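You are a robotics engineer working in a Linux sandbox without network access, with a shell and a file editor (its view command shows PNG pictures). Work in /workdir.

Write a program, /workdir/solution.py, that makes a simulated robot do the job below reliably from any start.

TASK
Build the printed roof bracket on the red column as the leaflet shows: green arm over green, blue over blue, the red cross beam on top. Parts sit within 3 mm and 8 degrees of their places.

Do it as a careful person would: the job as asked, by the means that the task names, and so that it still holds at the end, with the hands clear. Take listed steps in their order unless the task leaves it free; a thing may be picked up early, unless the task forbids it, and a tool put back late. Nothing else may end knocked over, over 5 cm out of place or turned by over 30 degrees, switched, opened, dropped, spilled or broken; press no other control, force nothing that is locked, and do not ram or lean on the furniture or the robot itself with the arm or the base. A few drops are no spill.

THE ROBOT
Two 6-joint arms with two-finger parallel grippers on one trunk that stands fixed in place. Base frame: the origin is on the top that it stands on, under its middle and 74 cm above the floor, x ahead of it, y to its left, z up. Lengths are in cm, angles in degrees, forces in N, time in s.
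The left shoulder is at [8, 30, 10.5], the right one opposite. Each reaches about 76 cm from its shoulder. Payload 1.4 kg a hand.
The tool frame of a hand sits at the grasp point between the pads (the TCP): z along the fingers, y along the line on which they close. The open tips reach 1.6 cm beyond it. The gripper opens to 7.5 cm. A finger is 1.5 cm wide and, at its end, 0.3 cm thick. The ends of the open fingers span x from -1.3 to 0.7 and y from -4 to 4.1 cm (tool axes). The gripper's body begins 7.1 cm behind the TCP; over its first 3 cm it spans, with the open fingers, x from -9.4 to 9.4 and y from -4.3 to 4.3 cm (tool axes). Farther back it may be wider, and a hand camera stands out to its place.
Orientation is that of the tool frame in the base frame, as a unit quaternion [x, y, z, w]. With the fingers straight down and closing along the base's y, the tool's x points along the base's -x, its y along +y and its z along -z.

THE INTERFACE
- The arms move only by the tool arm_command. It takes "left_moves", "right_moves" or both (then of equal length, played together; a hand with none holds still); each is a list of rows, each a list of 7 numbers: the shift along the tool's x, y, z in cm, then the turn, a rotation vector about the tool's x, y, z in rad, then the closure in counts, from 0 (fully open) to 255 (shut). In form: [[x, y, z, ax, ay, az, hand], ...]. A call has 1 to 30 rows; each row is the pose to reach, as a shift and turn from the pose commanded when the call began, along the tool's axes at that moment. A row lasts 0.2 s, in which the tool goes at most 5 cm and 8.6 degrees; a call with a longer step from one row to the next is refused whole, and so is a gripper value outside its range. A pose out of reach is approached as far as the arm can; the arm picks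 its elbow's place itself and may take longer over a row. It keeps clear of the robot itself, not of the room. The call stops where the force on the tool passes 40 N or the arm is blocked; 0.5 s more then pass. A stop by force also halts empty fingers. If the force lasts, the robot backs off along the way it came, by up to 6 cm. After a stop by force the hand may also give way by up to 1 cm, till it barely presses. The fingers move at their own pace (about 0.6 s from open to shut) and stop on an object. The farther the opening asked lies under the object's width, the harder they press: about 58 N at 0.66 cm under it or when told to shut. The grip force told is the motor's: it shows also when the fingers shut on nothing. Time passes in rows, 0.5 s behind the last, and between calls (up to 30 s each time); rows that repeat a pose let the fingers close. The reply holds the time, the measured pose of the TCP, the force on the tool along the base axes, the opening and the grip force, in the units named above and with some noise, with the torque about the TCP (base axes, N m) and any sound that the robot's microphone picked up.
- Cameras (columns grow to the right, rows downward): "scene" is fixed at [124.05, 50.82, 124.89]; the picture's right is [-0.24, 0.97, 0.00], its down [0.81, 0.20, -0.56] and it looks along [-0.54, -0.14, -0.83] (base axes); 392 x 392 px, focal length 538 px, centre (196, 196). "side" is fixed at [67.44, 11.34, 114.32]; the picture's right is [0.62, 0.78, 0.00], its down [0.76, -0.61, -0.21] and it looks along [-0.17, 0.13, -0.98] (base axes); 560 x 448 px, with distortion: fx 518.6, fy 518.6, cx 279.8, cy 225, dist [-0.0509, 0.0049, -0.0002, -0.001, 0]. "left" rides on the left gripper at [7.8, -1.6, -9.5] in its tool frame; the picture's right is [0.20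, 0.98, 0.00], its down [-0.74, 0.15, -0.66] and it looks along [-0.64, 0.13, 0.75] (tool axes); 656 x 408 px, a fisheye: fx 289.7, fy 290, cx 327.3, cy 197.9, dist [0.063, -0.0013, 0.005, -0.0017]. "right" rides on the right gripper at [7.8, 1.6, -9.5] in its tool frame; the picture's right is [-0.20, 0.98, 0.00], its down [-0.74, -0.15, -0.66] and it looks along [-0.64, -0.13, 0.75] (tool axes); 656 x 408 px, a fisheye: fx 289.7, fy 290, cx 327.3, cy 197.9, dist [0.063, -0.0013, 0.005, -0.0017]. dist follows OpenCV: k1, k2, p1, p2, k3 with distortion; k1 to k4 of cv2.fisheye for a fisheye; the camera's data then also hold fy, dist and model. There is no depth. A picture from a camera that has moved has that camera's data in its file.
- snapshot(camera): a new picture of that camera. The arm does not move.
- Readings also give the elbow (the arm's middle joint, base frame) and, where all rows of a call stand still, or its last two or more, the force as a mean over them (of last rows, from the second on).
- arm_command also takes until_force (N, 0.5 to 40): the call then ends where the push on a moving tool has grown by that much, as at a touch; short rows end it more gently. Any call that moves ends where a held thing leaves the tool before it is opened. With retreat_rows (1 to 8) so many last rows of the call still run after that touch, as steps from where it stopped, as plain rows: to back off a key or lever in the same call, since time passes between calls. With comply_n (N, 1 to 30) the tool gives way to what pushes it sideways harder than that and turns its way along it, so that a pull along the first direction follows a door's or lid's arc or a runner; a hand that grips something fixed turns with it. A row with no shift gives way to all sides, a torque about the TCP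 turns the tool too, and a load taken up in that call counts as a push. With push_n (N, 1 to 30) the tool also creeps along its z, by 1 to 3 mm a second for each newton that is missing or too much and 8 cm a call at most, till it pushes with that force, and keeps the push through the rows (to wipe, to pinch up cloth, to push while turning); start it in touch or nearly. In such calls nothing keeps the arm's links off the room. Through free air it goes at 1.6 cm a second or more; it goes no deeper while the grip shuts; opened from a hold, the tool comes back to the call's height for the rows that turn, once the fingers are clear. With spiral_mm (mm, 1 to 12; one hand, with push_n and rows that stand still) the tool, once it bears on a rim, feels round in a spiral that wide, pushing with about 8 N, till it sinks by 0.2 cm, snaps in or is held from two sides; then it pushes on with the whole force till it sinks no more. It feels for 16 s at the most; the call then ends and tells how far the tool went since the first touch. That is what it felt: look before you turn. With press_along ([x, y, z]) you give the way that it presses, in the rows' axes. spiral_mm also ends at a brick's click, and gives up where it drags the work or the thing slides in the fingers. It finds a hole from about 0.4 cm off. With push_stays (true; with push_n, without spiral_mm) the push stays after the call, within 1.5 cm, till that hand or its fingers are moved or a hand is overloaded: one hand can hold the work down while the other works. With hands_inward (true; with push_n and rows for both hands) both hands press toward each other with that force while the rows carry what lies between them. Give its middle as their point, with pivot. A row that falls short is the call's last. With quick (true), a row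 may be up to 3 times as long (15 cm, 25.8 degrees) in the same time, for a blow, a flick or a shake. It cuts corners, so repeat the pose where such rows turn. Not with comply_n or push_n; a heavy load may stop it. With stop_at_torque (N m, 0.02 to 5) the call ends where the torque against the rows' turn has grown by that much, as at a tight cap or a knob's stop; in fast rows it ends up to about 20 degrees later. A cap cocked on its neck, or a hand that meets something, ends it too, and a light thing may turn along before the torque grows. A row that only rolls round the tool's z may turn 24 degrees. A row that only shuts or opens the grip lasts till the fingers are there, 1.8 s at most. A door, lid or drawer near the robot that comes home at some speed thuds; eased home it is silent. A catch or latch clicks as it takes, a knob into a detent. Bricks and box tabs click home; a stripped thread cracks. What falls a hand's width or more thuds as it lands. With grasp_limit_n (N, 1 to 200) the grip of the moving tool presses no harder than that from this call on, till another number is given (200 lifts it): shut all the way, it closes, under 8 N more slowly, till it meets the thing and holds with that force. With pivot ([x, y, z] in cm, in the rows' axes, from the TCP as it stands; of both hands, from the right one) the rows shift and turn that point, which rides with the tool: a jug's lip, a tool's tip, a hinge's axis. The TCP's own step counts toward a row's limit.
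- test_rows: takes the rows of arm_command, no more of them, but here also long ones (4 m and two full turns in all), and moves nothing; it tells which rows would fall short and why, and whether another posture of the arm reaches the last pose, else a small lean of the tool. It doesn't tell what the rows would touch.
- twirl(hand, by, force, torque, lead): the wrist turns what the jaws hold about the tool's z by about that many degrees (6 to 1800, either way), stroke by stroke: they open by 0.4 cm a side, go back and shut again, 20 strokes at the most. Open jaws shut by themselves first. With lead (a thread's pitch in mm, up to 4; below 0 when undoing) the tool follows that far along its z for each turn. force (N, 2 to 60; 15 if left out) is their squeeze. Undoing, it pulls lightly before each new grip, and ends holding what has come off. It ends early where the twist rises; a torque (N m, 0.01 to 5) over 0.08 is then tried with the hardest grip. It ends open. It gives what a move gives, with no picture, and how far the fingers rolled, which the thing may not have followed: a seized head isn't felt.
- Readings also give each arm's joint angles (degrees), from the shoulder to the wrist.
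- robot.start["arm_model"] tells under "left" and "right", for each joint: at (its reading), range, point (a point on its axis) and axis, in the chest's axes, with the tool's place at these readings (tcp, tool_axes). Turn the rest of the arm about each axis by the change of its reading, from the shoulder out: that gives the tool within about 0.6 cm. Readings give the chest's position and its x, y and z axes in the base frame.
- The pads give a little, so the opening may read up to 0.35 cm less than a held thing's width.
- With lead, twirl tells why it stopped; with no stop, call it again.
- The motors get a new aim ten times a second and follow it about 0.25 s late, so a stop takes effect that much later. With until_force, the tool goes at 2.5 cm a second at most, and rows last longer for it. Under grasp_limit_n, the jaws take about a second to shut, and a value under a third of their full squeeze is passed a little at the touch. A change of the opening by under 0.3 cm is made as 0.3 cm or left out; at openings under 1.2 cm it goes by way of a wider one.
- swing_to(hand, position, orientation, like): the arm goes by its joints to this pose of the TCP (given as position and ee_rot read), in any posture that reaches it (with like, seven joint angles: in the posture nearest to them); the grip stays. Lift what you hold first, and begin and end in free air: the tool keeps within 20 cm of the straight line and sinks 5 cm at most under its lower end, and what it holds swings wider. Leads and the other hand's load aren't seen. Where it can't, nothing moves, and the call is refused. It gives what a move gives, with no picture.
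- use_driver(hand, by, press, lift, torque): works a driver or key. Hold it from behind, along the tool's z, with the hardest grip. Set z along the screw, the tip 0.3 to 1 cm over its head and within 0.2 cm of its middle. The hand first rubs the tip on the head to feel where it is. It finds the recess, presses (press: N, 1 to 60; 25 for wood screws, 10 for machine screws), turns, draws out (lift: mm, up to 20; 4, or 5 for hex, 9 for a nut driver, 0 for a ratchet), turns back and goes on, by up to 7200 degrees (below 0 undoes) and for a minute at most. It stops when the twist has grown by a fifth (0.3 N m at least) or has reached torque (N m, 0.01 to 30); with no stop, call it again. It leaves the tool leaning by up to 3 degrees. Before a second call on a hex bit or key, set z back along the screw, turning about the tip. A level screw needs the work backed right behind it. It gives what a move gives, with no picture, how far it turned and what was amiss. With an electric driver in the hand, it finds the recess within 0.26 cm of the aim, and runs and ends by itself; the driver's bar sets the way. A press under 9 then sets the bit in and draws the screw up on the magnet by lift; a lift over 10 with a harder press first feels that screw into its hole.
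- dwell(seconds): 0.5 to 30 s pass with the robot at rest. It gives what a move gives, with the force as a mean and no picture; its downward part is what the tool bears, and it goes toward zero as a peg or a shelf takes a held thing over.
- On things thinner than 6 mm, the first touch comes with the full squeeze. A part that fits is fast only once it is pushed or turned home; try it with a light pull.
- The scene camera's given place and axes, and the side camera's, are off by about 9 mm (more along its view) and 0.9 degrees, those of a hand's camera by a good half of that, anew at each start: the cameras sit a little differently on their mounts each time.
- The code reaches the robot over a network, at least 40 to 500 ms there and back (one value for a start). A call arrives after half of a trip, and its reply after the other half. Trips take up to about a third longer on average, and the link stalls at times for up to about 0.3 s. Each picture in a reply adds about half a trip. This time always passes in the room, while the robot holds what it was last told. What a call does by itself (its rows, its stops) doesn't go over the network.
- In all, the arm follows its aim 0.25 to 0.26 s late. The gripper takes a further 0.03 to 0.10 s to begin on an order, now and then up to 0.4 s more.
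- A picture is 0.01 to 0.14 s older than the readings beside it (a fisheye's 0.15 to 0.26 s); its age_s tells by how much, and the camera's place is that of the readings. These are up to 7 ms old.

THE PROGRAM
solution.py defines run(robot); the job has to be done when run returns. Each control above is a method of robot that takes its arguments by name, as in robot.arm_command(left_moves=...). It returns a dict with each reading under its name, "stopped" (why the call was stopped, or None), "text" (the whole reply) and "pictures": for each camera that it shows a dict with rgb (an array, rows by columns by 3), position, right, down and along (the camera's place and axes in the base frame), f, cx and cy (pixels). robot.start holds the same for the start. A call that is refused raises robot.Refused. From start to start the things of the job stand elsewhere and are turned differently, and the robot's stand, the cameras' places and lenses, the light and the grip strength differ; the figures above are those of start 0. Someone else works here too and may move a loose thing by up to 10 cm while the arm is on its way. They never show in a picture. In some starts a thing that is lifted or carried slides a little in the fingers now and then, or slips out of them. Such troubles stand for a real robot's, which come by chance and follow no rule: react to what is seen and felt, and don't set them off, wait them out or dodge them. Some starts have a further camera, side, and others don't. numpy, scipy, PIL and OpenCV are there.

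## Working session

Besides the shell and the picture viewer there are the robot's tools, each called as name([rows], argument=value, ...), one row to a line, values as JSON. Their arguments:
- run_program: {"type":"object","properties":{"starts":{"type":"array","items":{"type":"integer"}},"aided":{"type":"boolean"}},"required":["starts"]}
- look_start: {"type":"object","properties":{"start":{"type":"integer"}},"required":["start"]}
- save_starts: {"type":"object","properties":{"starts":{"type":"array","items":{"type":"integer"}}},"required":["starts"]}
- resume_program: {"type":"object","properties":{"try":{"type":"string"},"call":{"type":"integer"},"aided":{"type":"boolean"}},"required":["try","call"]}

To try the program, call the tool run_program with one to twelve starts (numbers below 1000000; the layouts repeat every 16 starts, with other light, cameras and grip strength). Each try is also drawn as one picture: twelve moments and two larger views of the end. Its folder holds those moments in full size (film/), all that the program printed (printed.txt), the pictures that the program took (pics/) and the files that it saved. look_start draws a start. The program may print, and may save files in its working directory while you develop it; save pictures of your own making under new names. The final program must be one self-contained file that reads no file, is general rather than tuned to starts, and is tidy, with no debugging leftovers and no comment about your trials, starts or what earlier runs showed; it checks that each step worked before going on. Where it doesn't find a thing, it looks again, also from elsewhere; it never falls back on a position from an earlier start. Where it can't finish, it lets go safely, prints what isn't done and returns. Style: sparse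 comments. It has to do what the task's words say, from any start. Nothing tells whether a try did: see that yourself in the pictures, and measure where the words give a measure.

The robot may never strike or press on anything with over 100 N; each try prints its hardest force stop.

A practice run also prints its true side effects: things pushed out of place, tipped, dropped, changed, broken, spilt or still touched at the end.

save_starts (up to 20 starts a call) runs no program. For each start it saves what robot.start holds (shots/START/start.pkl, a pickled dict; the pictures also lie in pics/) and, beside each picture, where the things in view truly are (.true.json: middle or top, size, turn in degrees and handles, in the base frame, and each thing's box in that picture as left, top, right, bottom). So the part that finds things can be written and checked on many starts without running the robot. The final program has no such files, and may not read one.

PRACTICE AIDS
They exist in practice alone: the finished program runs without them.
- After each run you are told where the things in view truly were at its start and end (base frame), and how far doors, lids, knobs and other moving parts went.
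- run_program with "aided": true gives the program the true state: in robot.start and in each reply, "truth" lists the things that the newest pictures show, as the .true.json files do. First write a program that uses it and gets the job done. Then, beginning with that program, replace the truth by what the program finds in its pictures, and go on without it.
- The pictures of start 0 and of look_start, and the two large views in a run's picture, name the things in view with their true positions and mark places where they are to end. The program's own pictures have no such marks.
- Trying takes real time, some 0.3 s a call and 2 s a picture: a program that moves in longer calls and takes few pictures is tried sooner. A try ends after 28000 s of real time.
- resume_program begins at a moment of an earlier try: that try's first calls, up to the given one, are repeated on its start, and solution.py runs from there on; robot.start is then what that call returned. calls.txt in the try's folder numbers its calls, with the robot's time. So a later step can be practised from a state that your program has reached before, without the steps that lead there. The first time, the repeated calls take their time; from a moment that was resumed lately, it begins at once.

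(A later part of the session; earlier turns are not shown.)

```bash
cd /workdir && wc -l s/*.py && cat s/build.sh && cat s/a_geometry.py
```

```text
   311 s/a_geometry.py
   323 s/b_vision.py
   450 s/c_scene.py
   292 s/d_room.py
    83 s/e_arm.py
   386 s/f_hand.py
   615 s/g_job.py
    82 s/z_dev.py
  2542 total
#!/bin/bash
# build.sh [final] : concatenates the modules into solution.py (with the dev hooks unless "final")
cd /workdir
python - "$@" <<'PY'
import glob,sys
src='\n\n\n'.join(open(f).read().rstrip('\n') for f in sorted(glob.glob('s/[a-y]_*.py')))+'\n'
for extra in sys.argv[1:]:
    if extra!='final': src+='\n\n'+open(extra).read()
if 'final' not in sys.argv: src+=open('s/z_dev.py').read()
compile(src,'solution.py','exec');open('solution.py','w').write(src);print(src.count('\n'),'lines')
PY
"""Builds the printed roof bracket on the column with one arm and its hand camera.

Lengths are in cm, angles in radians, poses are 4 x 4 matrices. The table top is z = 0.
"""
import itertools
from collections import Counter, namedtuple

import cv2
import numpy as np
from scipy.sparse.csgraph import dijkstra
from scipy.spatial import ConvexHull
from scipy.spatial.transform import Rotation

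DEG = np.pi / 180
X, Y, Z = 0, 1, 2
norm = np.linalg.norm


class Setback(Exception):
    """A step didn't work out and has to be planned anew."""


class Lost(Setback):
    """A part doesn't show where it was."""

    def __init__(self, part):
        super().__init__(f'the {part.kind} does not show where it was')
        self.part = part


class Jammed(Setback):
    """A part doesn't sink into its place."""


class Awkward(Setback):
    def __init__(self, part):
        super().__init__(f'the {part.kind} cannot be put there as it is held')


class Stuck(Exception):
    """The job can't be finished."""


# ---------------------------------------------------------------- poses

def shift(x=0., y=0., z=0.):
    T = np.tile(np.eye(4), np.broadcast(x, y, z).shape + (1, 1))
    T[..., 0, 3], T[..., 1, 3], T[..., 2, 3] = x, y, z
    return T


def turn(axis, angle):
    T = np.tile(np.eye(4), np.shape(angle) + (1, 1))
    i, j = (axis + 1) % 3, (axis + 2) % 3
    T[..., i, i] = T[..., j, j] = np.cos(angle)
    T[..., j, i] = np.sin(angle)
    T[..., i, j] = -T[..., j, i]
    return T


def pose(rotation, position):
    T = shift(*position)
    T[..., :3, :3] = rotation
    return T


def inv(T):
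    return np.linalg.inv(T)


def exp(twist):
    return pose(Rotation.from_rotvec(twist[..., 3:]).as_matrix(), twist[..., :3].T)


def log(T):
    return np.concatenate([T[..., :3, 3], Rotation.from_matrix(T[..., :3, :3]).as_rotvec()], -1)


def adjoint(T):
    R = T[:3, :3]
    return np.block([[R, np.cross(T[:3, 3], R.T).T], [np.zeros((3, 3)), R]])


def apply(T, points):
    return points @ np.swapaxes(T[..., :3, :3], -1, -2) + T[..., None, :3, 3]


def unit(v):
    return v / (norm(v, axis=-1, keepdims=True) + 1e-12)


def heading(T):
    return np.arctan2(T[1, 0], T[0, 0])


def distance(A, B):
    return norm(A[..., :3, 3] - B[..., :3, 3], axis=-1)


# ---------------------------------------------------------------- the arm

FOOT = {'left': np.array([6., 30., 10.5]), 'right': np.array([6., -30., 10.5])}
UPPER, FORE, FORE_RISE, WRIST = 26.403, 24.497, 6.002, 7.401
STRAIGHT = np.arctan2(FORE_RISE, FORE)
DOWN = turn(Y, np.pi)
FLANGE = shift(-4.4, 0, -16.63) @ DOWN
LOWEST = np.array([-148, -88, 2, -88, -88, -118]) * DEG
HIGHEST = np.array([148, 118, 175, 88, 88, 118]) * DEG


def links(hand, q):
    upper = shift(*FOOT[hand]) @ turn(Z, q[..., 0]) @ shift(2) @ turn(Y, q[..., 1])
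    fore = upper @ shift(z=UPPER) @ turn(Y, q[..., 2] - np.pi / 2)
    wrist = fore @ shift(FORE, 0, FORE_RISE) @ turn(Y, q[..., 3] - np.pi / 2)
    tool = wrist @ shift(z=-WRIST) @ turn(X, q[..., 4]) @ turn(Z, q[..., 5]) @ FLANGE
    return upper, fore, wrist, tool


def joints_for(hand, T):
    """Joint angles for tool poses, and how far (cm) each lies beyond the stretched arm."""
    T = T @ inv(FLANGE)
    w = T[..., :3, 3] - FOOT[hand]
    swivel = np.arctan2(w[..., 1], w[..., 0])
    M = turn(Z, -swivel) @ T
    pitch = np.arctan2(M[..., 0, 2], M[..., 2, 2])
    r = np.hypot(w[..., 0], w[..., 1]) - 2 + WRIST * np.sin(pitch)
    z = w[..., 2] + WRIST * np.cos(pitch)
    fore = np.hypot(FORE, FORE_RISE)
    bend = np.arccos(np.clip((r * r + z * z - UPPER ** 2 - fore ** 2) / (2 * UPPER * fore), -1, 1))
    shoulder = np.arctan2(r, z) - np.arctan2(fore * np.sin(bend), UPPER + fore * np.cos(bend))
    elbow = bend + STRAIGHT
    q = [swivel, shoulder, elbow, pitch + np.pi - shoulder - elbow,
         -np.arcsin(np.clip(M[..., 1, 2], -1, 1)), np.arctan2(M[..., 1, 0], M[..., 1, 1])]
    return np.stack(q, -1), np.hypot(r, z) - UPPER - fore


def gravity_load(hand, q):
    """The weight's torque on joints 2 to 6, each in parts of its usual size."""
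    upper, fore, wrist, tool = links(hand, q)
    grip = tool @ shift(-4.4, 0, -9)
    roll = wrist @ shift(z=-WRIST)
    masses = [(1.4, upper @ shift(z=UPPER / 2)), (1., fore @ shift(FORE / 2, 0, 3)), (.47, wrist), (.4, roll),
              (.5, grip), (.1, tool @ shift(6, 0, -9))]
    axes = [(upper, Y, 0, 50), (fore, Y, 1, 50), (wrist, Y, 3, 10), (roll, X, 4, 5), (grip, Z, 5, 2)]
    return np.stack([sum(m * np.cross(A[..., :3, k], T[..., :3, 3] - A[..., :3, 3])[..., 2] for m, T in masses[first:])
                     / usual for A, k, first, usual in axes], -1)


def read_pose(reply, hand):
    return pose(Rotation.from_quat(reply[hand + '_ee_rot']).as_matrix(), reply[hand + '_position'])


def read_joints(reply, hand):
    """The joint readings, made finer with the reading of the tool's place."""
    a, side = np.array(reply[hand + '_joint angles'], float), 1 if hand == 'right' else -1
    q = np.array([side * a[0], a[1], a[3], a[4], -side * (a[5] - 90), -side * a[6]]) * DEG
    p = links(hand, q + np.vstack([np.zeros(6), 1e-5 * np.eye(6)]))[3][:, :3, 3]
    J = (p[1:] - p[0]).T / 1e-5
    return q + J.T @ np.linalg.solve(J @ J.T + 200 * np.eye(3), np.array(reply[hand + '_position']) - p[0])


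# ---------------------------------------------------------------- shapes

OTHER, RED, ORANGE, YELLOW, GREEN, BLUE, GREY, DARK, WOOD = range(9)


class Shape:
    """A union of convex pieces, with samples along its edges."""

    def __init__(self, colour, pieces, step=.12):
        self.colour, self.pieces, self.step = colour, pieces, step
        planes, samples = [], []
        for v in pieces:
            hull = ConvexHull(v)
            eq = hull.equations
            planes.append(eq[np.unique(eq.round(4) + 0., axis=0, return_index=True)[1]])
            for f, k in np.ndindex(*hull.neighbors.shape):
                g = hull.neighbors[f, k]
                if g > f and eq[f, :3] @ eq[g, :3] < .9999:
                    a, b = v[np.delete(hull.simplices[f], k)]
                    n = max(1, int(norm(b - a) / step))
                    along = a + (np.arange(n)[:, None] + .5) / n * (b - a)
                    samples.append(np.c_[along, np.tile(np.r_[unit(b - a), eq[f, :3], eq[g, :3]], (n, 1))])
        self.planes = np.vstack(planes)
        self.first = np.cumsum([0] + [len(p) for p in planes])[:-1]
        self.corners = np.vstack(pieces)
        self.bounds = np.array([[v.min(0) for v in pieces], [v.max(0) for v in pieces]])
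        s = np.vstack(samples)
        across = .02 * unit(s[:, 6:9] - s[:, 9:])
        s = s[(self.distance(s[:, :3] + across) > 1e-4) & (self.distance(s[:, :3] - across) > 1e-4)]
        self.points, self.tangents, self.faces1, self.faces2 = np.split(s, 4, axis=1)
        self.low, self.high = self.corners.min(0), self.corners.max(0)
        self.centre = (self.low + self.high) / 2
        self.radius = norm(self.corners - self.centre, axis=1).max()

    def distance(self, points):
        """A lower bound of each point's distance, negative inside."""
        planes = np.maximum.reduceat(points @ self.planes[:, :3].T + self.planes[:, 3], self.first, axis=1)
        boxes = norm(points[:, None] - np.clip(points[:, None], *self.bounds), axis=2)
        return np.where(planes > 0, np.maximum(planes, boxes), planes).min(1)

    def cast(self, origin, rays):
        depth = np.full(len(rays), np.inf)
        w = self.centre - origin
        near = np.flatnonzero(w @ w - (rays @ w) ** 2 < self.radius ** 2)
        if len(near):
            slope = rays[near] @ self.planes[:, :3].T
            slope[np.abs(slope) < 1e-9] = 1e-9
            t = -(self.planes[:, :3] @ origin + self.planes[:, 3]) / slope
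            enter = np.maximum.reduceat(np.where(slope < 0, t, -np.inf), self.first, axis=1)
            leave = np.minimum.reduceat(np.where(slope > 0, t, np.inf), self.first, axis=1)
            depth[near] = np.where((enter < leave) & (enter > 0), enter, np.inf).min(1)
        return depth


def box(xs, ys, zs):
    return np.array(list(itertools.product(xs, ys, zs)), float)


def tiers(*levels, x=0.):
    return np.vstack([box((x - half, x + half), (-half, half), [z]) for half, z in levels])


def discs(*levels, sides=32):
    angles = np.arange(sides) * 2 * np.pi / sides
    return np.vstack([np.c_[r * np.cos(angles), r * np.sin(angles), np.full(sides, z)] for r, z in levels])


def bar(profile, half):
    return np.array([[x, y, z] for x, z in profile for y in (-half, half)], float)


def around(piece, quarters):
    return [apply(turn(Z, k * np.pi / 2), piece) for k in quarters]


PEG_INSET = 1.4


def arm_shape(colour, half):
    end = [(half - 1.85, 0), (half - .48, .52), (half, 1.29), (half, 2.41)]
    if colour == GREEN:
        notch, middle = [(.95, 0), (.95, 2.26), (1.1, 2.41)], (0, 1.2)
    else:
        notch, middle = [(1.1, 0), (.95, .15), (.95, 2.41)], (1.2, 2.41)
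    peg = tiers((.4, 2.41), (.4, 3.), (.3, 3.1), x=half - PEG_INSET)
    return Shape(colour, around(bar(notch + end, .9), (0, 2)) + around(peg, (0, 2))
                 + [box((-.95, .95), (-.9, .9), middle)])


PLATE = np.vstack([tiers((6.6, 0), (6.8, 2.2))] + around(box((-7, 7), (-6.8, 6.8), (.35, 2.)), (0, 1)))
CAP_EAR = np.vstack([box((.94, 2.8), (.94, 2.8), (1.8, 2.8)), box((1.1, 2.8), (1.1, 2.8), [3.])])
BLOCK_WALL = bar([(.94, 1.21), (1.5, 1.21), (1.5, 2.1), (1.1, 2.1), (.94, 1.94)], 1.5)
SHAPES = {
    'base': [Shape(GREY, [PLATE, discs((3., 2.2), (2.45, 3.), sides=16)]),
             Shape(RED, [discs((2.19, 3.), (2.19, 7.2)), tiers((.8, 7.2), (.8, 8.13), (.68, 8.25))])],
    'cap': [Shape(ORANGE, [tiers((2.1, 0), (2.8, 1.22), (2.8, 1.8))] + around(CAP_EAR, range(4)))],
    'block': [Shape(YELLOW, [tiers((1., 0), (1.5, .82), (1.5, 1.21))] + around(BLOCK_WALL, (1, 3)))],
    'short green arm': [arm_shape(GREEN, 6.2)],
    'short blue arm': [arm_shape(BLUE, 6.2)],
    'long green arm': [arm_shape(GREEN, 10.2)],
    'long blue arm': [arm_shape(BLUE, 10.2)],
    'cross beam': [Shape(RED, around(box((-10.8, 10.8), (-.87, .87), (.03, 1.97)), (0, 1)))],
}
COUNT = {kind: 8 if kind == 'block' else 1 for kind in SHAPES}
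FOLDS = {kind: 4 if kind in ('base', 'cap', 'cross beam') else 2 for kind in SHAPES}

# The leaflet's steps: what goes where on the base, how deep it sinks in, and on which earlier places it rests.
Place = namedtuple('Place', 'kind pose depth supports')
QUARTER = [turn(Z, k * np.pi / 2) for k in range(4)]
PLACES = ([Place('cap', shift(z=7.2), 1.05, ()),
           Place('short green arm', shift(z=9.), 1.2, (0,)),
           Place('short blue arm', QUARTER[1] @ shift(z=9.), 2.4, (0, 1))]
          + [Place('block', QUARTER[k] @ shift(4.8, 0, 11.4), .7, (1 + k % 2,)) for k in range(4)]
          + [Place('long green arm', shift(z=12.6), .9, (3, 4, 5, 6)),
             Place('long blue arm', QUARTER[1] @ shift(z=12.6), 2.4, (4, 6, 7))]
          + [Place('block', QUARTER[k] @ shift(8.8, 0, 15.), .7, (7 + k % 2,)) for k in range(4)]
          + [Place('cross beam', shift(z=16.2), .9, (9, 10, 11, 12))])

# The leaflet leans back from its lower edge, which runs along its x.
LEAFLET_LEAN = turn(X, -27 * DEG)
LEAFLET = Shape(GREY, [apply(LEAFLET_LEAN, box((-21, 21), (0, .3), (0, 30.2))), box((-21, 21), (0, 19.3), (0, .5)),
                       np.vstack([box((-16, 16), (0, 19.3), [0]), box((-16, 16), [13.5], [26.5])])], step=2)

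# A finger by its sections in the tool frame: z, front x, back x, inner y, outer y in front, outer y behind.
FINGER_SECTIONS = np.array([[1.6, .54, -.5, -.08, .19, .19], [1.45, .52, -.76, -.07, .28, .28],
                            [0, .43, -2.31, .01, .55, .5], [-2, .52, -4.05, .12, 1.08, .9],
                            [-4.3, .5, -6.13, .25, 2.1, 1.6]])


def finger_shape(side):
    rings = [np.array([[front, side * inner, z], [back, side * inner, z], [front, side * a, z], [back, side * b, z]])
             for z, front, back, inner, a, b in FINGER_SECTIONS]
    return Shape(DARK, [np.vstack(pair) for pair in zip(rings, rings[1:])])


FINGERS = {side: finger_shape(side) for side in (-1, 1)}
KNUCKLES = {side: Shape(OTHER, [box((-9.8, 1.2), (0, 5 * side), (-8, -3.7))], step=2) for side in (-1, 1)}
PALM = Shape(OTHER, [box((-9.8, 1.2), (-6.8, 6.8), (-8, -6.6))], step=2)


def tilts(kind, angles):
    """Poses of a part on the table, tilted by each of the angles (in degrees) in each way that differs."""
    shape = SHAPES[kind][0]
    poses = [turn(axis, angle * DEG) @ shift(*-shape.centre) for angle in angles for axis in (X, Y)
             if (axis == X or (kind == 'block' and angle % 180)) and (kind != 'cross beam' or angle < 20)]
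    return [shift(z=-apply(T, shape.corners)[:, 2].min()) @ T for T in poses]


def levelled(T):
    return shift(*T[:2, 3]) @ turn(Z, heading(T))
```

```bash
cd /workdir && cat s/g_job.py | head -420
```

```text
# ---------------------------------------------------------------- the job

LAST_PLACE = {p.kind: i for i, p in enumerate(PLACES)}
PROBES = .11 * np.array([[0, 0, 0], [-1, 0, 0], [0, 1, 0], [0, -1, 0], [1, 0, 0]])
# Sweeps with a stick: the radius of the stroke and the stick's slope, and how far its end passes the middle of the part.
STROKES, OVERHANG = ((1e4, 0), (28, 0), (1e4, 10)), 2.2


def rests_on(i, j):
    return any(s == j or rests_on(s, j) for s in PLACES[i].supports)


def standing(base, i, padding=0.):
    """The solids that may stand on the base by the time this place is filled."""
    height = PLACES[i].pose[2, 3]
    return [s for j, p in enumerate(PLACES) if j < i or (j > i and p.kind == 'block' and p.pose[2, 3] == height)
            for s in solids_of(p.kind, base @ p.pose, padding)]


class Builder(Handler):
    def __init__(self, robot, hand):
        super().__init__(robot, hand)
        self.handled, self.setbacks, self.jams = Counter(), Counter(), Counter()
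        self.lane, self.regrip, self.doubtful, self.left_as_is = None, False, False, set()
        self.site = None

    def base(self):
        if not self.scene.of_kind('base'):
            raise Setback('the base has gone from its place')
        return max(self.scene.of_kind('base'), key=lambda p: p.support)

    def built(self):
        return {p.place: p for p in self.scene.parts if p.place is not None}

    def nominal(self, i):
        return self.base().T @ PLACES[i].pose

    def goal(self, i, which=slice(None)):
        """The place as its supports, or some of them, truly sit."""
        nominal, built, before, after = self.nominal(i), self.built(), [], []
        for s in PLACES[i].supports[which]:
            kind, planned = PLACES[s].kind, inv(nominal) @ self.nominal(s)
            anchors = apply(planned, np.array([[0, 0, 1.5]])) if kind == 'block' else box((-2, 2), (-2, 2), [0])
            before.append(anchors)
            after.append(apply(nearest_twin(kind, inv(nominal) @ built[s].T, planned) @ inv(planned), anchors))
        if not before:
            return nominal
        a, b = np.vstack(before), np.vstack(after)
        arms = a - a.mean(0)
        return nominal @ shift(*(b - a).mean(0)) @ turn(Z, np.cross(arms, b - a)[:, 2].sum() / (arms[:, :2] ** 2).sum())

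    def next_place(self):
        """The farthest open place of the leaflet's next step."""
        todo = [i for i in range(len(PLACES)) if i not in self.built()]
        step = [i for i in todo if PLACES[i].kind == PLACES[todo[0]].kind and i < todo[0] + 4
                and PLACES[i].pose[2, 3] == PLACES[todo[0]].pose[2, 3]]
        return max(step, key=lambda i: norm(self.nominal(i)[:2, 3] - FOOT[self.arm.hand][:2]), default=None)

    def picks(self, part, solids=None, skew=0.):
        """The rating and the pose of each grasp of the part where it lies; after setbacks with some chance in it."""
        solids = self.room.solids([part]) if solids is None else solids
        grasps = skewed(part.kind, GRASPS[part.kind][0], skew) if skew else grasps_at(part.kind, part.T)[0]
        score, twin = rate(self.room, part.kind, part.T, grasps, solids, spare=spare_for(skew))
        return score + self.room.random.normal(size=len(score)) * .05 * min(8, self.setbacks[len(self.built())]), twin @ grasps

    def outlook(self, part):
        """What will be in the way when the part's turn comes at the latest."""
        i = LAST_PLACE[part.kind]
        gone = [p for p in self.scene.parts if p.kind != 'base' and (LAST_PLACE[p.kind] <= i or p.place is not None)]
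        return self.room.solids(gone) + standing(self.base().T, i, 1.5)

    def suits(self, i, goal, solids):
        """How well each grasp suits this place, with the camera's view of the bracket."""
        kind = PLACES[i].kind
        poses, merits = GRASPS[kind]
        score, twin = rate(self.room, kind, goal, poses, solids)
        usable = np.flatnonzero(score > NEVER)
        if len(usable):
            bracket = solids_of('base', self.base().T) * 2 + standing(self.base().T, i)
            points = np.vstack([apply(s.T, s.shape.points[::len(s.shape.points) // 20]) for s in bracket])
            seen = self.sights(kind, shift(z=2) @ goal @ twin[usable] @ poses[usable], poses[usable], points)
            score[usable] -= 12 * np.maximum(0, .35 - seen)
        return score + merits

    def wanted(self, part):
        """How well each grasp will suit the part's place."""
        i, fixtures = LAST_PLACE[part.kind], self.room.solids([p for p in self.scene.parts if p.kind != 'base'])
        return np.max([self.suits(j, self.nominal(j), fixtures + standing(self.base().T, j))
                       for j in range(i - 3 * (part.kind == 'block'), i + 1)], 0)

    def righting(self, kind, grasps):
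        """How well each grasp allows to let go of the part nearly upright."""
        spots = shift(*FOOT[self.arm.hand][:2]) @ shift(38) @ turn(Z, np.arange(0, 180, 30) * DEG)
        return np.max([rate(self.room, kind, spot @ rest, grasps, [])[0] for spot in spots for rest in tilts(kind, (14, 26))], 0)

    def free_space(self, *without):
        """A map of the distance to all that stands on the table."""
        table = self.scene.table
        free = np.ones(table.room.shape, np.uint8)
        for solid in self.room.solids(without):
            for piece in solid.shape.pieces:
                cv2.fillConvexPoly(free, cv2.convexHull(table.cells(apply(solid.T, piece))), 0)
        return cv2.distanceTransform(free, cv2.DIST_L2, 5) * table.CELL

    def spots(self, part):
        """Free poses on the table, some spacious ones first."""
        table, random, scene = self.scene.table, self.room.random, self.scene
        azimuth, radius, yaw = random.uniform((-1.7, 20, 0), (1.7, 62, 2 * np.pi), (6000, 3)).T
        x, y = FOOT[scene.hand][:2, None] + radius * np.array([np.cos(azimuth), np.sin(azimuth)])
        T = shift(x, y) @ turn(Z, yaw)
        space = table.lookup(np.minimum(self.free_space(part), table.room - 1.5), apply(T, part.shapes[0].points[::12])).min(1)
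        usable = (space > 1.2) & (x > 10)
        if scene.leaflet is not None:
            usable &= (inv(scene.leaflet) @ T)[:, 1, 3] < 0
        here = self.tool() if part is scene.held else part.T
        worth = (.25 * np.minimum(space, 5) - .012 * distance(T, here))[usable]
        order = np.argsort(-worth - random.uniform(0, .5, len(worth)))
        for i in np.r_[order[:60], random.permutation(order[60:])[:200]]:
            if self.lane is None or self.room.gaps(*self.lane, solids_of(part.kind, T[usable][i]))[:, 0].min() > 2.5:
                yield T[usable][i], worth[i]

    def restage(self, part, rest=np.eye(4), skews=(0,), least=0):
        """Lets go of the part, tilted like `rest`, where it offers at least so many good grasps; False if there is no way to."""
        kind, room, rights = part.kind, self.room, rest[2, 2] > .8
        if part is self.scene.held:
            holds, grasps, held, ease, skew = np.zeros(1), None, inv(part.T)[None], .15, 0
        else:
            held, merits = grasps_at(kind, part.T)
            (holds, grasps), skew = max(((self.picks(part, skew=s), s) for s in skews), key=lambda o: (o[0][0] + merits).max())
            holds, ease = holds + merits, 0
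        holds = np.where(((rest @ twins(kind)[:, None] @ held)[..., 2, 2] < -.4).any(0), holds, NEVER)
        if holds.max() == NEVER:
            return False
        poses, merits = grasps_at(kind, rest)
        wanted = self.wanted(part) if rights else self.righting(kind, poses) + merits
        first, second = (np.argsort(-v)[:min(150, np.sum(v > NEVER))] for v in (holds, wanted))
        now, later, options = room.solids([part]), self.outlook(part), []
        for spot, worth in self.spots(part):
            down = rate(room, kind, spot @ rest, held[first], now, ease)[0] + holds[first]
            if down.max() > NEVER:
                up = rate(room, kind, spot if rights else spot @ rest, poses[second], later + now)[0]
                worth += down.max() + (up + wanted[second]).max(initial=-12) - 3 * (np.sum(up > -1) < 4)
                if np.sum(up > -1.1) >= least:
                    options.append((worth, spot @ rest, first[down.argmax()]))
                if sum(option[0] > 0 for option in options) >= 8:
                    break
        if not options:
            return False
        _, T, best = max(options, key=lambda option: option[0])
        self.handled[part] += 1
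        sure = part.upright() if part is not self.scene.held else self.width() > 1
        if part is not self.scene.held:
            self.pick(part, grasps[best], spare_for(skew))
        self.lay(T)
        settled = shift(*part.centre()[:2]) @ turn(Z, heading(part.T))
        if sure and rest[2, 2] > .99:
            self.scene.reset(part, *lying(settled))
            self.look()
        else:
            self.expect(part, settled if rights else part.T)
        return True

    def set_down(self, part):
        """Moves the part, and brings it as near to upright as its grasps allow."""
        if part.kind == 'base':
            return self.move_base()
        angles = (0, 14, 26, 90, 102, 114) + (180,) * (part is self.scene.held)
        return any(self.restage(part, rest) for rest in tilts(part.kind, angles))

    def buildable(self, T, least):
        """Whether, with the base at this pose, each place can be filled in so many of the grasps that the table allows."""
        room, hand = self.room, np.vstack([self.room.hand_balls, FINGER_BALLS])
        solids = room.solids(self.scene.parts) + solids_of('base', T)
        for i, place in sorted(enumerate(PLACES), key=lambda item: (item[1].kind != 'block', -item[0])):
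            grasps = GRASPS[place.kind][0]
            grasps = grasps[(apply(grasps, hand[:, :3])[..., 2] - hand[:, 3]).min(1) > .3]
            if np.sum(rate(room, place.kind, T @ place.pose, grasps, solids + standing(T, i))[0] > NEVER) < least:
                return False
        return True

    def badly_sited(self):
        """Whether the bare base stands where the arm could not finish the bracket."""
        T = self.base().T
        if self.built() or (self.site is not None and distance(T, self.site) < 1):
            return False
        self.site = T if self.buildable(T, 2) else None
        return self.site is None

    def move_base(self):
        """Lifts the base by its column to the nearest free pose at which all of the bracket is within reach."""
        scene, room, table, base = self.scene, self.room, self.scene.table, self.base()
        if base is scene.held:
            here, holds, grasps = self.tool() @ base.T, np.zeros(1), inv(base.T)[None]
        else:
            here, (holds, grasps) = base.T, self.picks(base)
        x, y, yaw = box(np.arange(-12, 12.1, 1.5), np.arange(-12, 12.1, 1.5), np.arange(-45, 45, 9) * DEG).T
        poses = (shift(x + here[0, 3], y + here[1, 3]) @ turn(Z, heading(here) + yaw))[np.argsort(norm([x, y, 9 * yaw], axis=0))]
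        plate = box(np.linspace(-7, 7, 11), np.linspace(-7, 7, 11), [0])
        free = table.lookup(np.minimum(self.free_space(base), table.room), apply(poses, plate)).min(1) > .9
        for least, T in itertools.product((3, 2, 0) if base is scene.held else (3, 2), poses[free][:400]):
            score = holds + rate(room, 'base', T, grasps, room.solids([base]))[0]
            if score.max() > NEVER and self.buildable(T, least):
                break
        else:
            return False
        if base is not scene.held:
            self.pick(base, grasps[score.argmax()])
        self.lay(T)
        scene.reset(base, *lying(levelled(base.T)))
        self.site = T
        self.inspect(base.centre(), 3)
        return True

    def leeway(self, part, moves, space):
        """How many of these moves the part can make without meeting anything or nearing the table's edge."""
        table, moves = self.scene.table, np.vstack([np.zeros(3), moves])
        spaces = table.lookup(space, apply(part.T, part.shapes[0].points[::4]) + moves[:, None]).min(1)
        edges = table.lookup(table.room, part.centre() + moves)
        return np.cumprod((spaces >= min(1.2, spaces[0])) & (edges >= min(4, edges[0])))[1:].sum()

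    def remoteness(self, part):
        return norm((part.centre() - FOOT[self.arm.hand])[:2])

    def grips(self, part, move=np.zeros(3)):
        """How many good grasps the part offers, loose things aside, once it has moved by `move`."""
        return np.sum(self.picks(Part(part.kind, shift(*move) @ part.T), self.room.solids(self.scene.loose()))[0] > -1.6)

    def sweeps(self, part, stick, grasps, move=np.zeros(3)):
        """Ways to push the part on from `move` with a stick's side: the part's path, the stick's, the grasp and the comfort."""
        scene, room, kind = self.scene, self.room, stick.kind
        solids, space, options = room.solids([part, stick]), self.free_space(part, stick), []
        part = Part(part.kind, shift(*move) @ part.T)
        own = solids_of(part.kind, part.T)
        for angle, side, (radius, slope) in itertools.product(np.arange(0, 360, 7.5) * DEG, (1, -1), STROKES):
            frame, pivot = shift(*part.centre()[:2], .5) @ turn(Z, angle), shift(y=side * radius)
            arc = frame @ pivot @ turn(Z, side * np.arange(-1, 13) / radius) @ inv(pivot)
            path = (arc[2:] - frame)[:, :3, 3]
            leeway = self.leeway(part, path, space)
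            if leeway < 2:
                continue
            behind = WIDTH[kind] / 2 - apply(inv(frame) @ part.T, part.shapes[0].corners)[:, 0].min()
            poses = (arc[:leeway + 2] @ shift(-behind) @ QUARTER[-side] @ shift(OVERHANG) @ turn(Y, slope * DEG)
                     @ shift(-stick.shapes[0].high[0]))
            descent = shift(z=np.array([LIFT, LIFT / 2])) @ poses[0]
            q, slack = scene.joints_for(np.concatenate([descent, poses])[:, None] @ grasps)
            reach = np.cumprod(slack > 2 * DEG, 0).sum(0) + np.minimum(slack.min(0), .2)
            for k in np.argsort(-reach)[:min(4, np.sum(reach > 5.5))]:
                gaps = room.gaps(q[:, k], WIDTH[kind], own + solids, Load(kind, inv(grasps[k])))
                gaps[3:, :len(own)] = FAR
                most = np.cumprod((gaps[:, :-1].min(1) > .7) & (gaps[:, -1] > .3) & (slack[:, k] > 2 * DEG)).sum() - 4
                if most > 1:
                    options.append((path[:most], poses, k, min(slack[:4, k].min() / (10 * DEG), 1) - .05 * slope))
        return options

    def course(self, part, stick, grasps):
        """Where a series of sweeps leaves the part, until it can be taken; empty if there is no such series."""
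        out, still = (part.centre() - FOOT[self.arm.hand]) * (1, 1, 0), np.zeros(3)
        havens = [turn(Z, angle * DEG)[:3, :3] @ unit(out) * r - out for angle in range(-42, 43, 6) for r in (40, 46, 52, 57)]
        havens = np.array([move for move in havens if self.grips(part, move) > 2] or [-out])
        paths, visited = [[still]], []
        while paths and len(visited) < 30:
            path = paths.pop(np.argmin([3 * len(path) + norm(havens - path[-1], axis=1).min() for path in paths]))
            here = path[-1]
            if self.grips(part, here) > 2:
                return list(part.centre() + path)[1:]
            if all(norm(here - move) > 2.5 for move in visited):
                visited.append(here)
                strokes = {tuple(move) for moves, *_ in self.sweeps(part, stick, grasps, here) for move in moves[:0:-4]}
                paths += [path + [here + stroke] for stroke in strokes]
        return []

    def toward(self, part, stick, grasps, target):
        """The sweeps that bring the part much nearer to the target: merit, grasp, the stick's first and last pose, move."""
        options, wanted = [], target - part.centre()
        for path, poses, k, comfort in self.sweeps(part, stick, grasps):
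            misses = norm(path - wanted, axis=1)
            if misses.min() < .6 * norm(wanted):
                options.append((.5 * comfort - misses.min(), k, poses[0], poses[misses.argmin() + 2], path[misses.argmin()]))
        return options

    def rake(self, part):
        """Takes a long part by its end, and sweeps this one to where it can be taken."""
        scene = self.scene
        sticks = [p for p in scene.loose() if p is not part and p.shapes[0].high[0] > 10 and p.upright()]
        for stick in sorted(sticks, key=lambda p: p.kind != 'cross beam') if self.grips(part) < 2 else ():
            (holds, grasps), (poses, merits) = self.picks(stick), GRASPS[stick.kind]
            ends = np.flatnonzero((holds > NEVER) & (poses[:, 0, 3] < -7) & (poses[:, 0, 2] > 0))
            turned, ends = (twins(stick.kind)[:, None] @ poses[ends]).reshape(-1, 4, 4), np.tile(ends, FOLDS[stick.kind])
            course = self.course(part, stick, turned) if len(ends) else []
            if course:
                break
        else:
            return False
        _, best = max((merit + (holds + merits)[ends[k]], ends[k]) for merit, k, *_ in self.toward(part, stick, turned, course[0]))
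        self.handled[part] += 1
        self.pick(stick, grasps[best])
        for target in course:
            grasps = twins(stick.kind) @ inv(stick.T)
            options = self.toward(part, stick, grasps, target)
            if not options or scene.missing():
                break
            _, k, *stroke = max(options, key=lambda option: option[0])
            self.sweep(part, grasps[k], *stroke)
            part = min(scene.of_kind(part.kind), key=lambda p: distance(p.T, part.T), default=part)
        self.lane = next(iter(self.lanes(part)), None)
        return True

    def pulls(self, part, solids, space):
        """Ways to draw the part nearer under the fingers: their merit, the tool's pose, the pull and the postures."""
        scene, room = self.scene, self.room

        def clearance(q):
            return (room.gaps(q, 0, solids) - np.r_[np.ones(len(solids)), .4, .4]).min(1)

        tools, touches, merits = drags(room, part)
        gaps = clearance(scene.joints_for(tools)[0]) if len(tools) else np.zeros(0)
        inward, options = unit((FOOT[scene.hand] - part.centre()) * (1, 1, 0)), []
        for angle in np.array([0, -10, 10, -20, 20]) * DEG:
            way = turn(Z, angle)[:3, :3] @ inward
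            behind, aside = -touches @ way, norm(np.cross(touches, way), axis=1)
            worth = merits + np.minimum(behind, 1.3) - aside + .4 * np.minimum(gaps, 1.5) - .5 * abs(angle)
            best = [k for k in np.argsort(-worth) if gaps[k] > 0 and behind[k] > .7 and aside[k] < .7][:80]
            if not best:
                continue
            moves = np.outer(range(1, 6), way)
            q, slack = scene.joints_for(shift(*moves.T)[:, None] @ tools[best])
            clear = (clearance(q.reshape(-1, 6)).reshape(slack.shape) > 0) & (slack > 0)
            steps = np.minimum(np.cumprod(clear, 0).sum(0), self.leeway(part, moves, space))
            options += [(worth[k] + .3 * n * np.cos(angle), tools[k], n * way, q[:n, column])
                        for column, (k, n) in enumerate(zip(best, steps)) if n >= 2]
        return sorted(options, key=lambda option: -option[0])

    def draw_nearer(self, part):
        options = self.pulls(part, self.room.solids([part]), self.free_space(part))
        if options:
            self.handled[part] += 1
            self.drag(part, *options[0][1:3])
        return bool(options)

    def lanes(self, part):
        """Postures and opening of the ways in which the hand could get at the part, were no loose thing around."""
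        scene, fixtures = self.scene, self.room.solids(self.scene.loose())
        score, grasps = self.picks(part, fixtures)
        if score.max() == NEVER:
            return [(option[3], 3.) for option in self.pulls(part, fixtures, np.full(scene.table.room.shape, FAR))[:60:2]]
        return [(scene.joints_for(shift(z=np.array([0, 1.5, 3])) @ part.T @ grasp)[0], span(part.kind, grasp) + SPARE)
                for grasp in grasps[np.argsort(-score)[:min(30, np.sum(score > NEVER))]]]

    def make_way(self, part):
        """Moves a loose part that keeps the hand from this one."""
        others = [p for p in self.scene.loose() if p is not part]
        solids = [s for p in others for s in solids_of(p.kind, p.T)]
        blocked = [(self.room.gaps(*lane, solids)[:, :-2].min(0), lane) for lane in self.lanes(part)]
        for gaps, self.lane in sorted(blocked, key=lambda b: (b[0] < 1) @ [p.shapes[0].radius + 9 for p in others])[:5]:
            if any(self.handled[others[k]] < 4 and (self.set_down(others[k]) or self.draw_nearer(others[k]))
                   for k in np.argsort(gaps)[:3] if gaps[k] < 1):
                return True
        self.lane = None
        return False

    def improve(self, parts):
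        """Applies the gentlest remedy that makes one of the parts easier to take."""
        remedies = (lambda p: self.restage(p, least=self.prospects(p)[1] + 1) if p.upright() else self.set_down(p),
                    self.rake,
                    lambda p: p.kind == 'block' and self.remoteness(p) > 60 and self.draw_nearer(p),
                    lambda p: p.upright() and any(self.restage(p, skews=(-s * DEG, s * DEG)) for s in (9, 17, 25)),
                    self.make_way,
                    self.draw_nearer)
        return any(self.handled[part] < 9 and remedy(part) for remedy in remedies for part in parts)

    def prospects(self, part):
        """How many grasps, and how many good ones, the part will offer when its turn comes."""
        score = self.picks(part, self.outlook(part))[0]
        return np.sum(score > NEVER), np.sum(score > -1.1)

    def awkward(self, part):
        possible, good = self.prospects(part)
        return not part.upright() or not possible or (self.handled[part] < 3 and good < 3)

    def provide(self):
        """Moves, while there is room for the hand, a part that would be out of reach when its turn comes."""
        return self.improve(sorted(filter(self.awkward, self.scene.loose()), key=self.remoteness))

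    def fetch(self, i):
        """Picks up a part for this place, or makes one easier to get."""
        kind = PLACES[i].kind
        wanted, options = self.suits(i, self.goal(i), self.room.solids()), []
        for part in self.scene.loose():
            if part.kind == kind:
                score, grasps = self.picks(part)
                score = score + (wanted if part.T[2, 2] > .8 else NEVER)
                options.append((score.max(), part, grasps[score.argmax()]))
        options.sort(key=lambda option: -option[0])
        score, part, grasp = options[0]
        if score < wanted.max() - 1.8 and not self.handled[part] and self.restage(part):
            return
        if score > NEVER:
            self.pick(part, grasp)
        elif not self.improve([option[1] for option in options]):
            raise Setback(f'no way to bring a {kind} to its place')

    def insert(self, i):
        """Lowers the held part into its place. A blue arm enters the green one's notch, and then draws it into line."""
        place, entry = PLACES[i], slice(-1 if 'blue' in PLACES[i].kind else 0, None)
        aside = shift(*apply(turn(Z, self.arm.q[0]), PROBES)[self.jams[i] % len(PROBES)])
        lift = self.bring(lambda: aside @ self.goal(i, entry), place.depth)
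        goal = aside @ self.goal(i, entry)
        self.align(goal, place.depth + .3, .04, 8)
        if 'blue' in place.kind:
            self.lower(goal, place.depth - .7)
            self.scene.loosen(self.built()[place.supports[-1]], (.15, .15, 0), (0, 0, .5))
            goal = aside @ self.goal(i, slice(-1))
            self.align(goal, place.depth - .8, .06, 3)
        self.lower(goal, min(place.depth, .9) - .38, watch=True)
        self.lower(goal, .08)
        if place.kind != 'block':
            # The stack has some play, and goes along as the part is drawn to the leaflet's measure.
            self.align(shift(z=goal[2, 3] - self.nominal(i)[2, 3]) @ self.nominal(i), .25, .09, 3)
        self.release(goal[2, 3])
        return lift
```

```bash
cd /workdir && sed -n 420,620p s/g_job.py
```

```text
        return lift

    def fill(self, i):
        scene, part = self.scene, self.scene.held
        lift = self.insert(i)
        part.place, part.T = i, nearest_twin(part.kind, part.T, self.nominal(i))
        for other in self.built().values():
            scene.loosen(other, (.06, .06, .01), (.1, .1, .6))
        scene.loosen(self.base(), (.02, .02, 0), (0, 0, .1))
        self.rise(lift)
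        self.look(search=False)
        self.doubtful = not self.shows(part) or bool(self.faults())
        if not self.doubtful:
            self.seat(part)

    def seat(self, part):
        place = PLACES[part.place]
        anchors = [(self.built()[s], PLACES[s].pose) for s in place.supports] or [(self.base(), np.eye(4))]
        play = (.4 if 'green' in part.kind else .1, .1, .02)
        for anchor, T in anchors:
            self.scene.tie(part, anchor, inv(T) @ place.pose, play, (.4, .4, 2))

    def sits_badly(self, part):
        goal, (x, y, _) = self.goal(part.place), part.shapes[0].high
        marks = np.array([[x, 0, 1], [-x, 0, 1], [0, y, 1], [0, -y, 1]])
        error = apply(inv(goal) @ nearest_twin(part.kind, part.T, goal), marks) - marks
        return abs(error[:, 2].mean()) > .27 or np.abs(error[:, 2]).max() > .45 or norm(error[:, :2], axis=1).max() > .55

    def faults(self):
        return [part for part in self.built().values() if part not in self.left_as_is and self.sits_badly(part)]

    def audit(self):
        """Measures the bracket anew from several sides."""
        scene, sightings = self.scene, {part: [] for part in self.built().values()}
        for part in sightings:
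            scene.loosen(part, (.15, .15, .15), (1.5, 1.5, 1.5))

        def note():
            for part in sightings:
                if self.seen[part][1] >= 15:
                    sightings[part].append(self.shows(part))

        self.inspect(self.base().T[:3, 3] + (0, 0, max((p.T[2, 3] for p in sightings), default=4)), 3, (17, 25), note)
        self.doubtful = False
        for i, part in sorted(self.built().items(), reverse=True):
            if len(sightings[part]) > 1 and not any(sightings[part]) and not any(rests_on(j, i) for j in self.built()):
                scene.dropped.add(part.kind)
                scene.forget(part)
        for _, part in sorted(self.built().items()):
            if not self.sits_badly(part):
                self.seat(part)

    def take_off(self):
        """The topmost part that sits badly, or rests on one that does; None if all is well."""
        built, bad = self.built(), [p.place for p in self.faults()]
        return built.get(max((i for i in built if any(i == j or rests_on(i, j) for j in bad)), default=None))

    def search(self):
        """Looks over the table, from where it was last seen, for a part that is missing."""
        scene, table, foot = self.scene, self.scene.table, FOOT[self.arm.hand] * (1, 1, 0)
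        kind = scene.missing()[0]
        count, hint, tried = len(scene.of_kind(kind)), scene.last_seen.get(kind, foot) * (1, 1, 0), []
        points = grid(hint, 8, 0., 13.).reshape(-1, 3)
        points = points[(table.lookup(table.room, points) > 0) & (norm(points - foot, axis=1) < 78) & (points[:, 0] > -5)]
        for point in [hint, hint, *points[np.argsort(norm(points - hint, axis=1))]]:
            self.inspect(point, 1, (24, 40))
            blobs = [] if kind == 'base' else sorted(self.silhouette(kind).blobs, key=lambda blob: -blob.area)
            for blob in blobs:
                if (len(scene.of_kind(kind)) <= count and table.lookup(table.room, blob.point) > 0
                        and blob.area > SHAPES[kind][0].radius and all(norm(blob.point - p) > 4 for p in tried)):
                    tried.append(blob.point)
                    self.examine(kind, blob.point)
            if len(scene.of_kind(kind)) > count:
                return
        raise Setback(f'cannot find the {kind}')

    def recover(self, setback):
        scene, held = self.scene, self.scene.held
        self.lane, self.regrip = None, isinstance(setback, Awkward)
        if held and self.slipped():
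            print(f'the {held.kind} slipped out of the fingers')
            held.T = self.tool() @ held.T
            scene.forget(held)
            scene.dropped.add(held.kind)
            self.doubtful = bool(self.built())
        elif isinstance(setback, Lost) and setback.part in scene.parts:
            if scene.fixed(setback.part):
                self.doubtful = True
            else:
                scene.forget(setback.part)
                scene.dropped |= {setback.part.kind} - {'base'}
        elif isinstance(setback, Jammed):
            self.jams[self.next_place()] += 1
            self.regrip = self.jams[self.next_place()] % 2 == 0
        else:
            self.room.failures.append(self.arm.q)
        self.back_off()
        if isinstance(setback, Lost) and scene.missing():
            self.search()

    def advance(self):
        """Does the next thing that is needed; False when the bracket stands."""
        scene = self.scene
        scene.dropped.intersection_update(scene.missing())
        if not scene.held:
            self.lane = None
        if scene.missing() and not (scene.held and 'base' not in scene.missing()):
            self.search()
        elif self.doubtful and not scene.held:
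            self.audit()
        elif scene.held:
            i, kind = self.next_place(), scene.held.kind
            if PLACES[i].kind == kind and self.width() == WIDTH[kind] and not (self.regrip or self.take_off() or self.badly_sited()):
                self.fill(i)
            elif not self.set_down(scene.held):
                raise Setback(f'no place to set the {kind} down')
            self.regrip = False
        elif self.badly_sited():
            if not self.move_base():
                self.site = self.base().T
        elif self.take_off():
            part = self.take_off()
            score, grasps = self.picks(part)
            if score.max() > NEVER:
                self.pick(part, grasps[(score + grasps_at(part.kind, part.T)[1]).argmax()])
            else:
                self.left_as_is.update(self.faults())
        elif self.next_place() is None:
            return False
        elif not self.provide():
            self.fetch(self.next_place())
        return True

    def build(self):
        self.survey()
        if 'base' not in self.scene.missing():
            self.inspect(self.base().centre(), 3)
        setback, checked = None, False
        for _ in range(250):
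            try:
                if setback:
                    self.recover(setback)
                setback = None
                if self.advance():
                    checked = False
                elif checked:
                    return
                else:
                    self.audit()
                    checked = True
            except Setback as error:
                print(error)
                setback = error
                self.setbacks[len(self.built())] += 1
                if self.setbacks[len(self.built())] > 24:
                    break
        raise Stuck('too many setbacks')

    def withdraw(self):
        """Sets down what the hand still holds and takes it clear of everything."""
        for _ in range(5):
            try:
                self.back_off()
                held = self.scene.held
                if held and self.slipped():
                    self.scene.forget(held)
                elif held and not self.set_down(held):
                    continue
                return self.go(tower(self.arm.q[0] / DEG, 0))
            except Setback as error:
                print(error)
        print('the hand could not be taken clear')

    def report(self):
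        undone = [place.kind for i, place in enumerate(PLACES) if i not in self.built()]
        askew = [part.kind for part in self.left_as_is if part in self.built().values()]
        if undone:
            print('not built in:', ', '.join(undone))
        if askew:
            print('not seated well:', ', '.join(askew))
        if not undone + askew:
            print('the bracket stands')


def run(robot):
    hand = working_hand(robot)
    if hand is None:
        print('nothing is built: no parts are to be seen')
        return
    builder = Builder(robot, hand)
    try:
        builder.build()
    except (Stuck, Setback, robot.Refused, np.linalg.LinAlgError, ValueError) as error:
        print('giving up:', error)
    builder.withdraw()
    builder.report()
```

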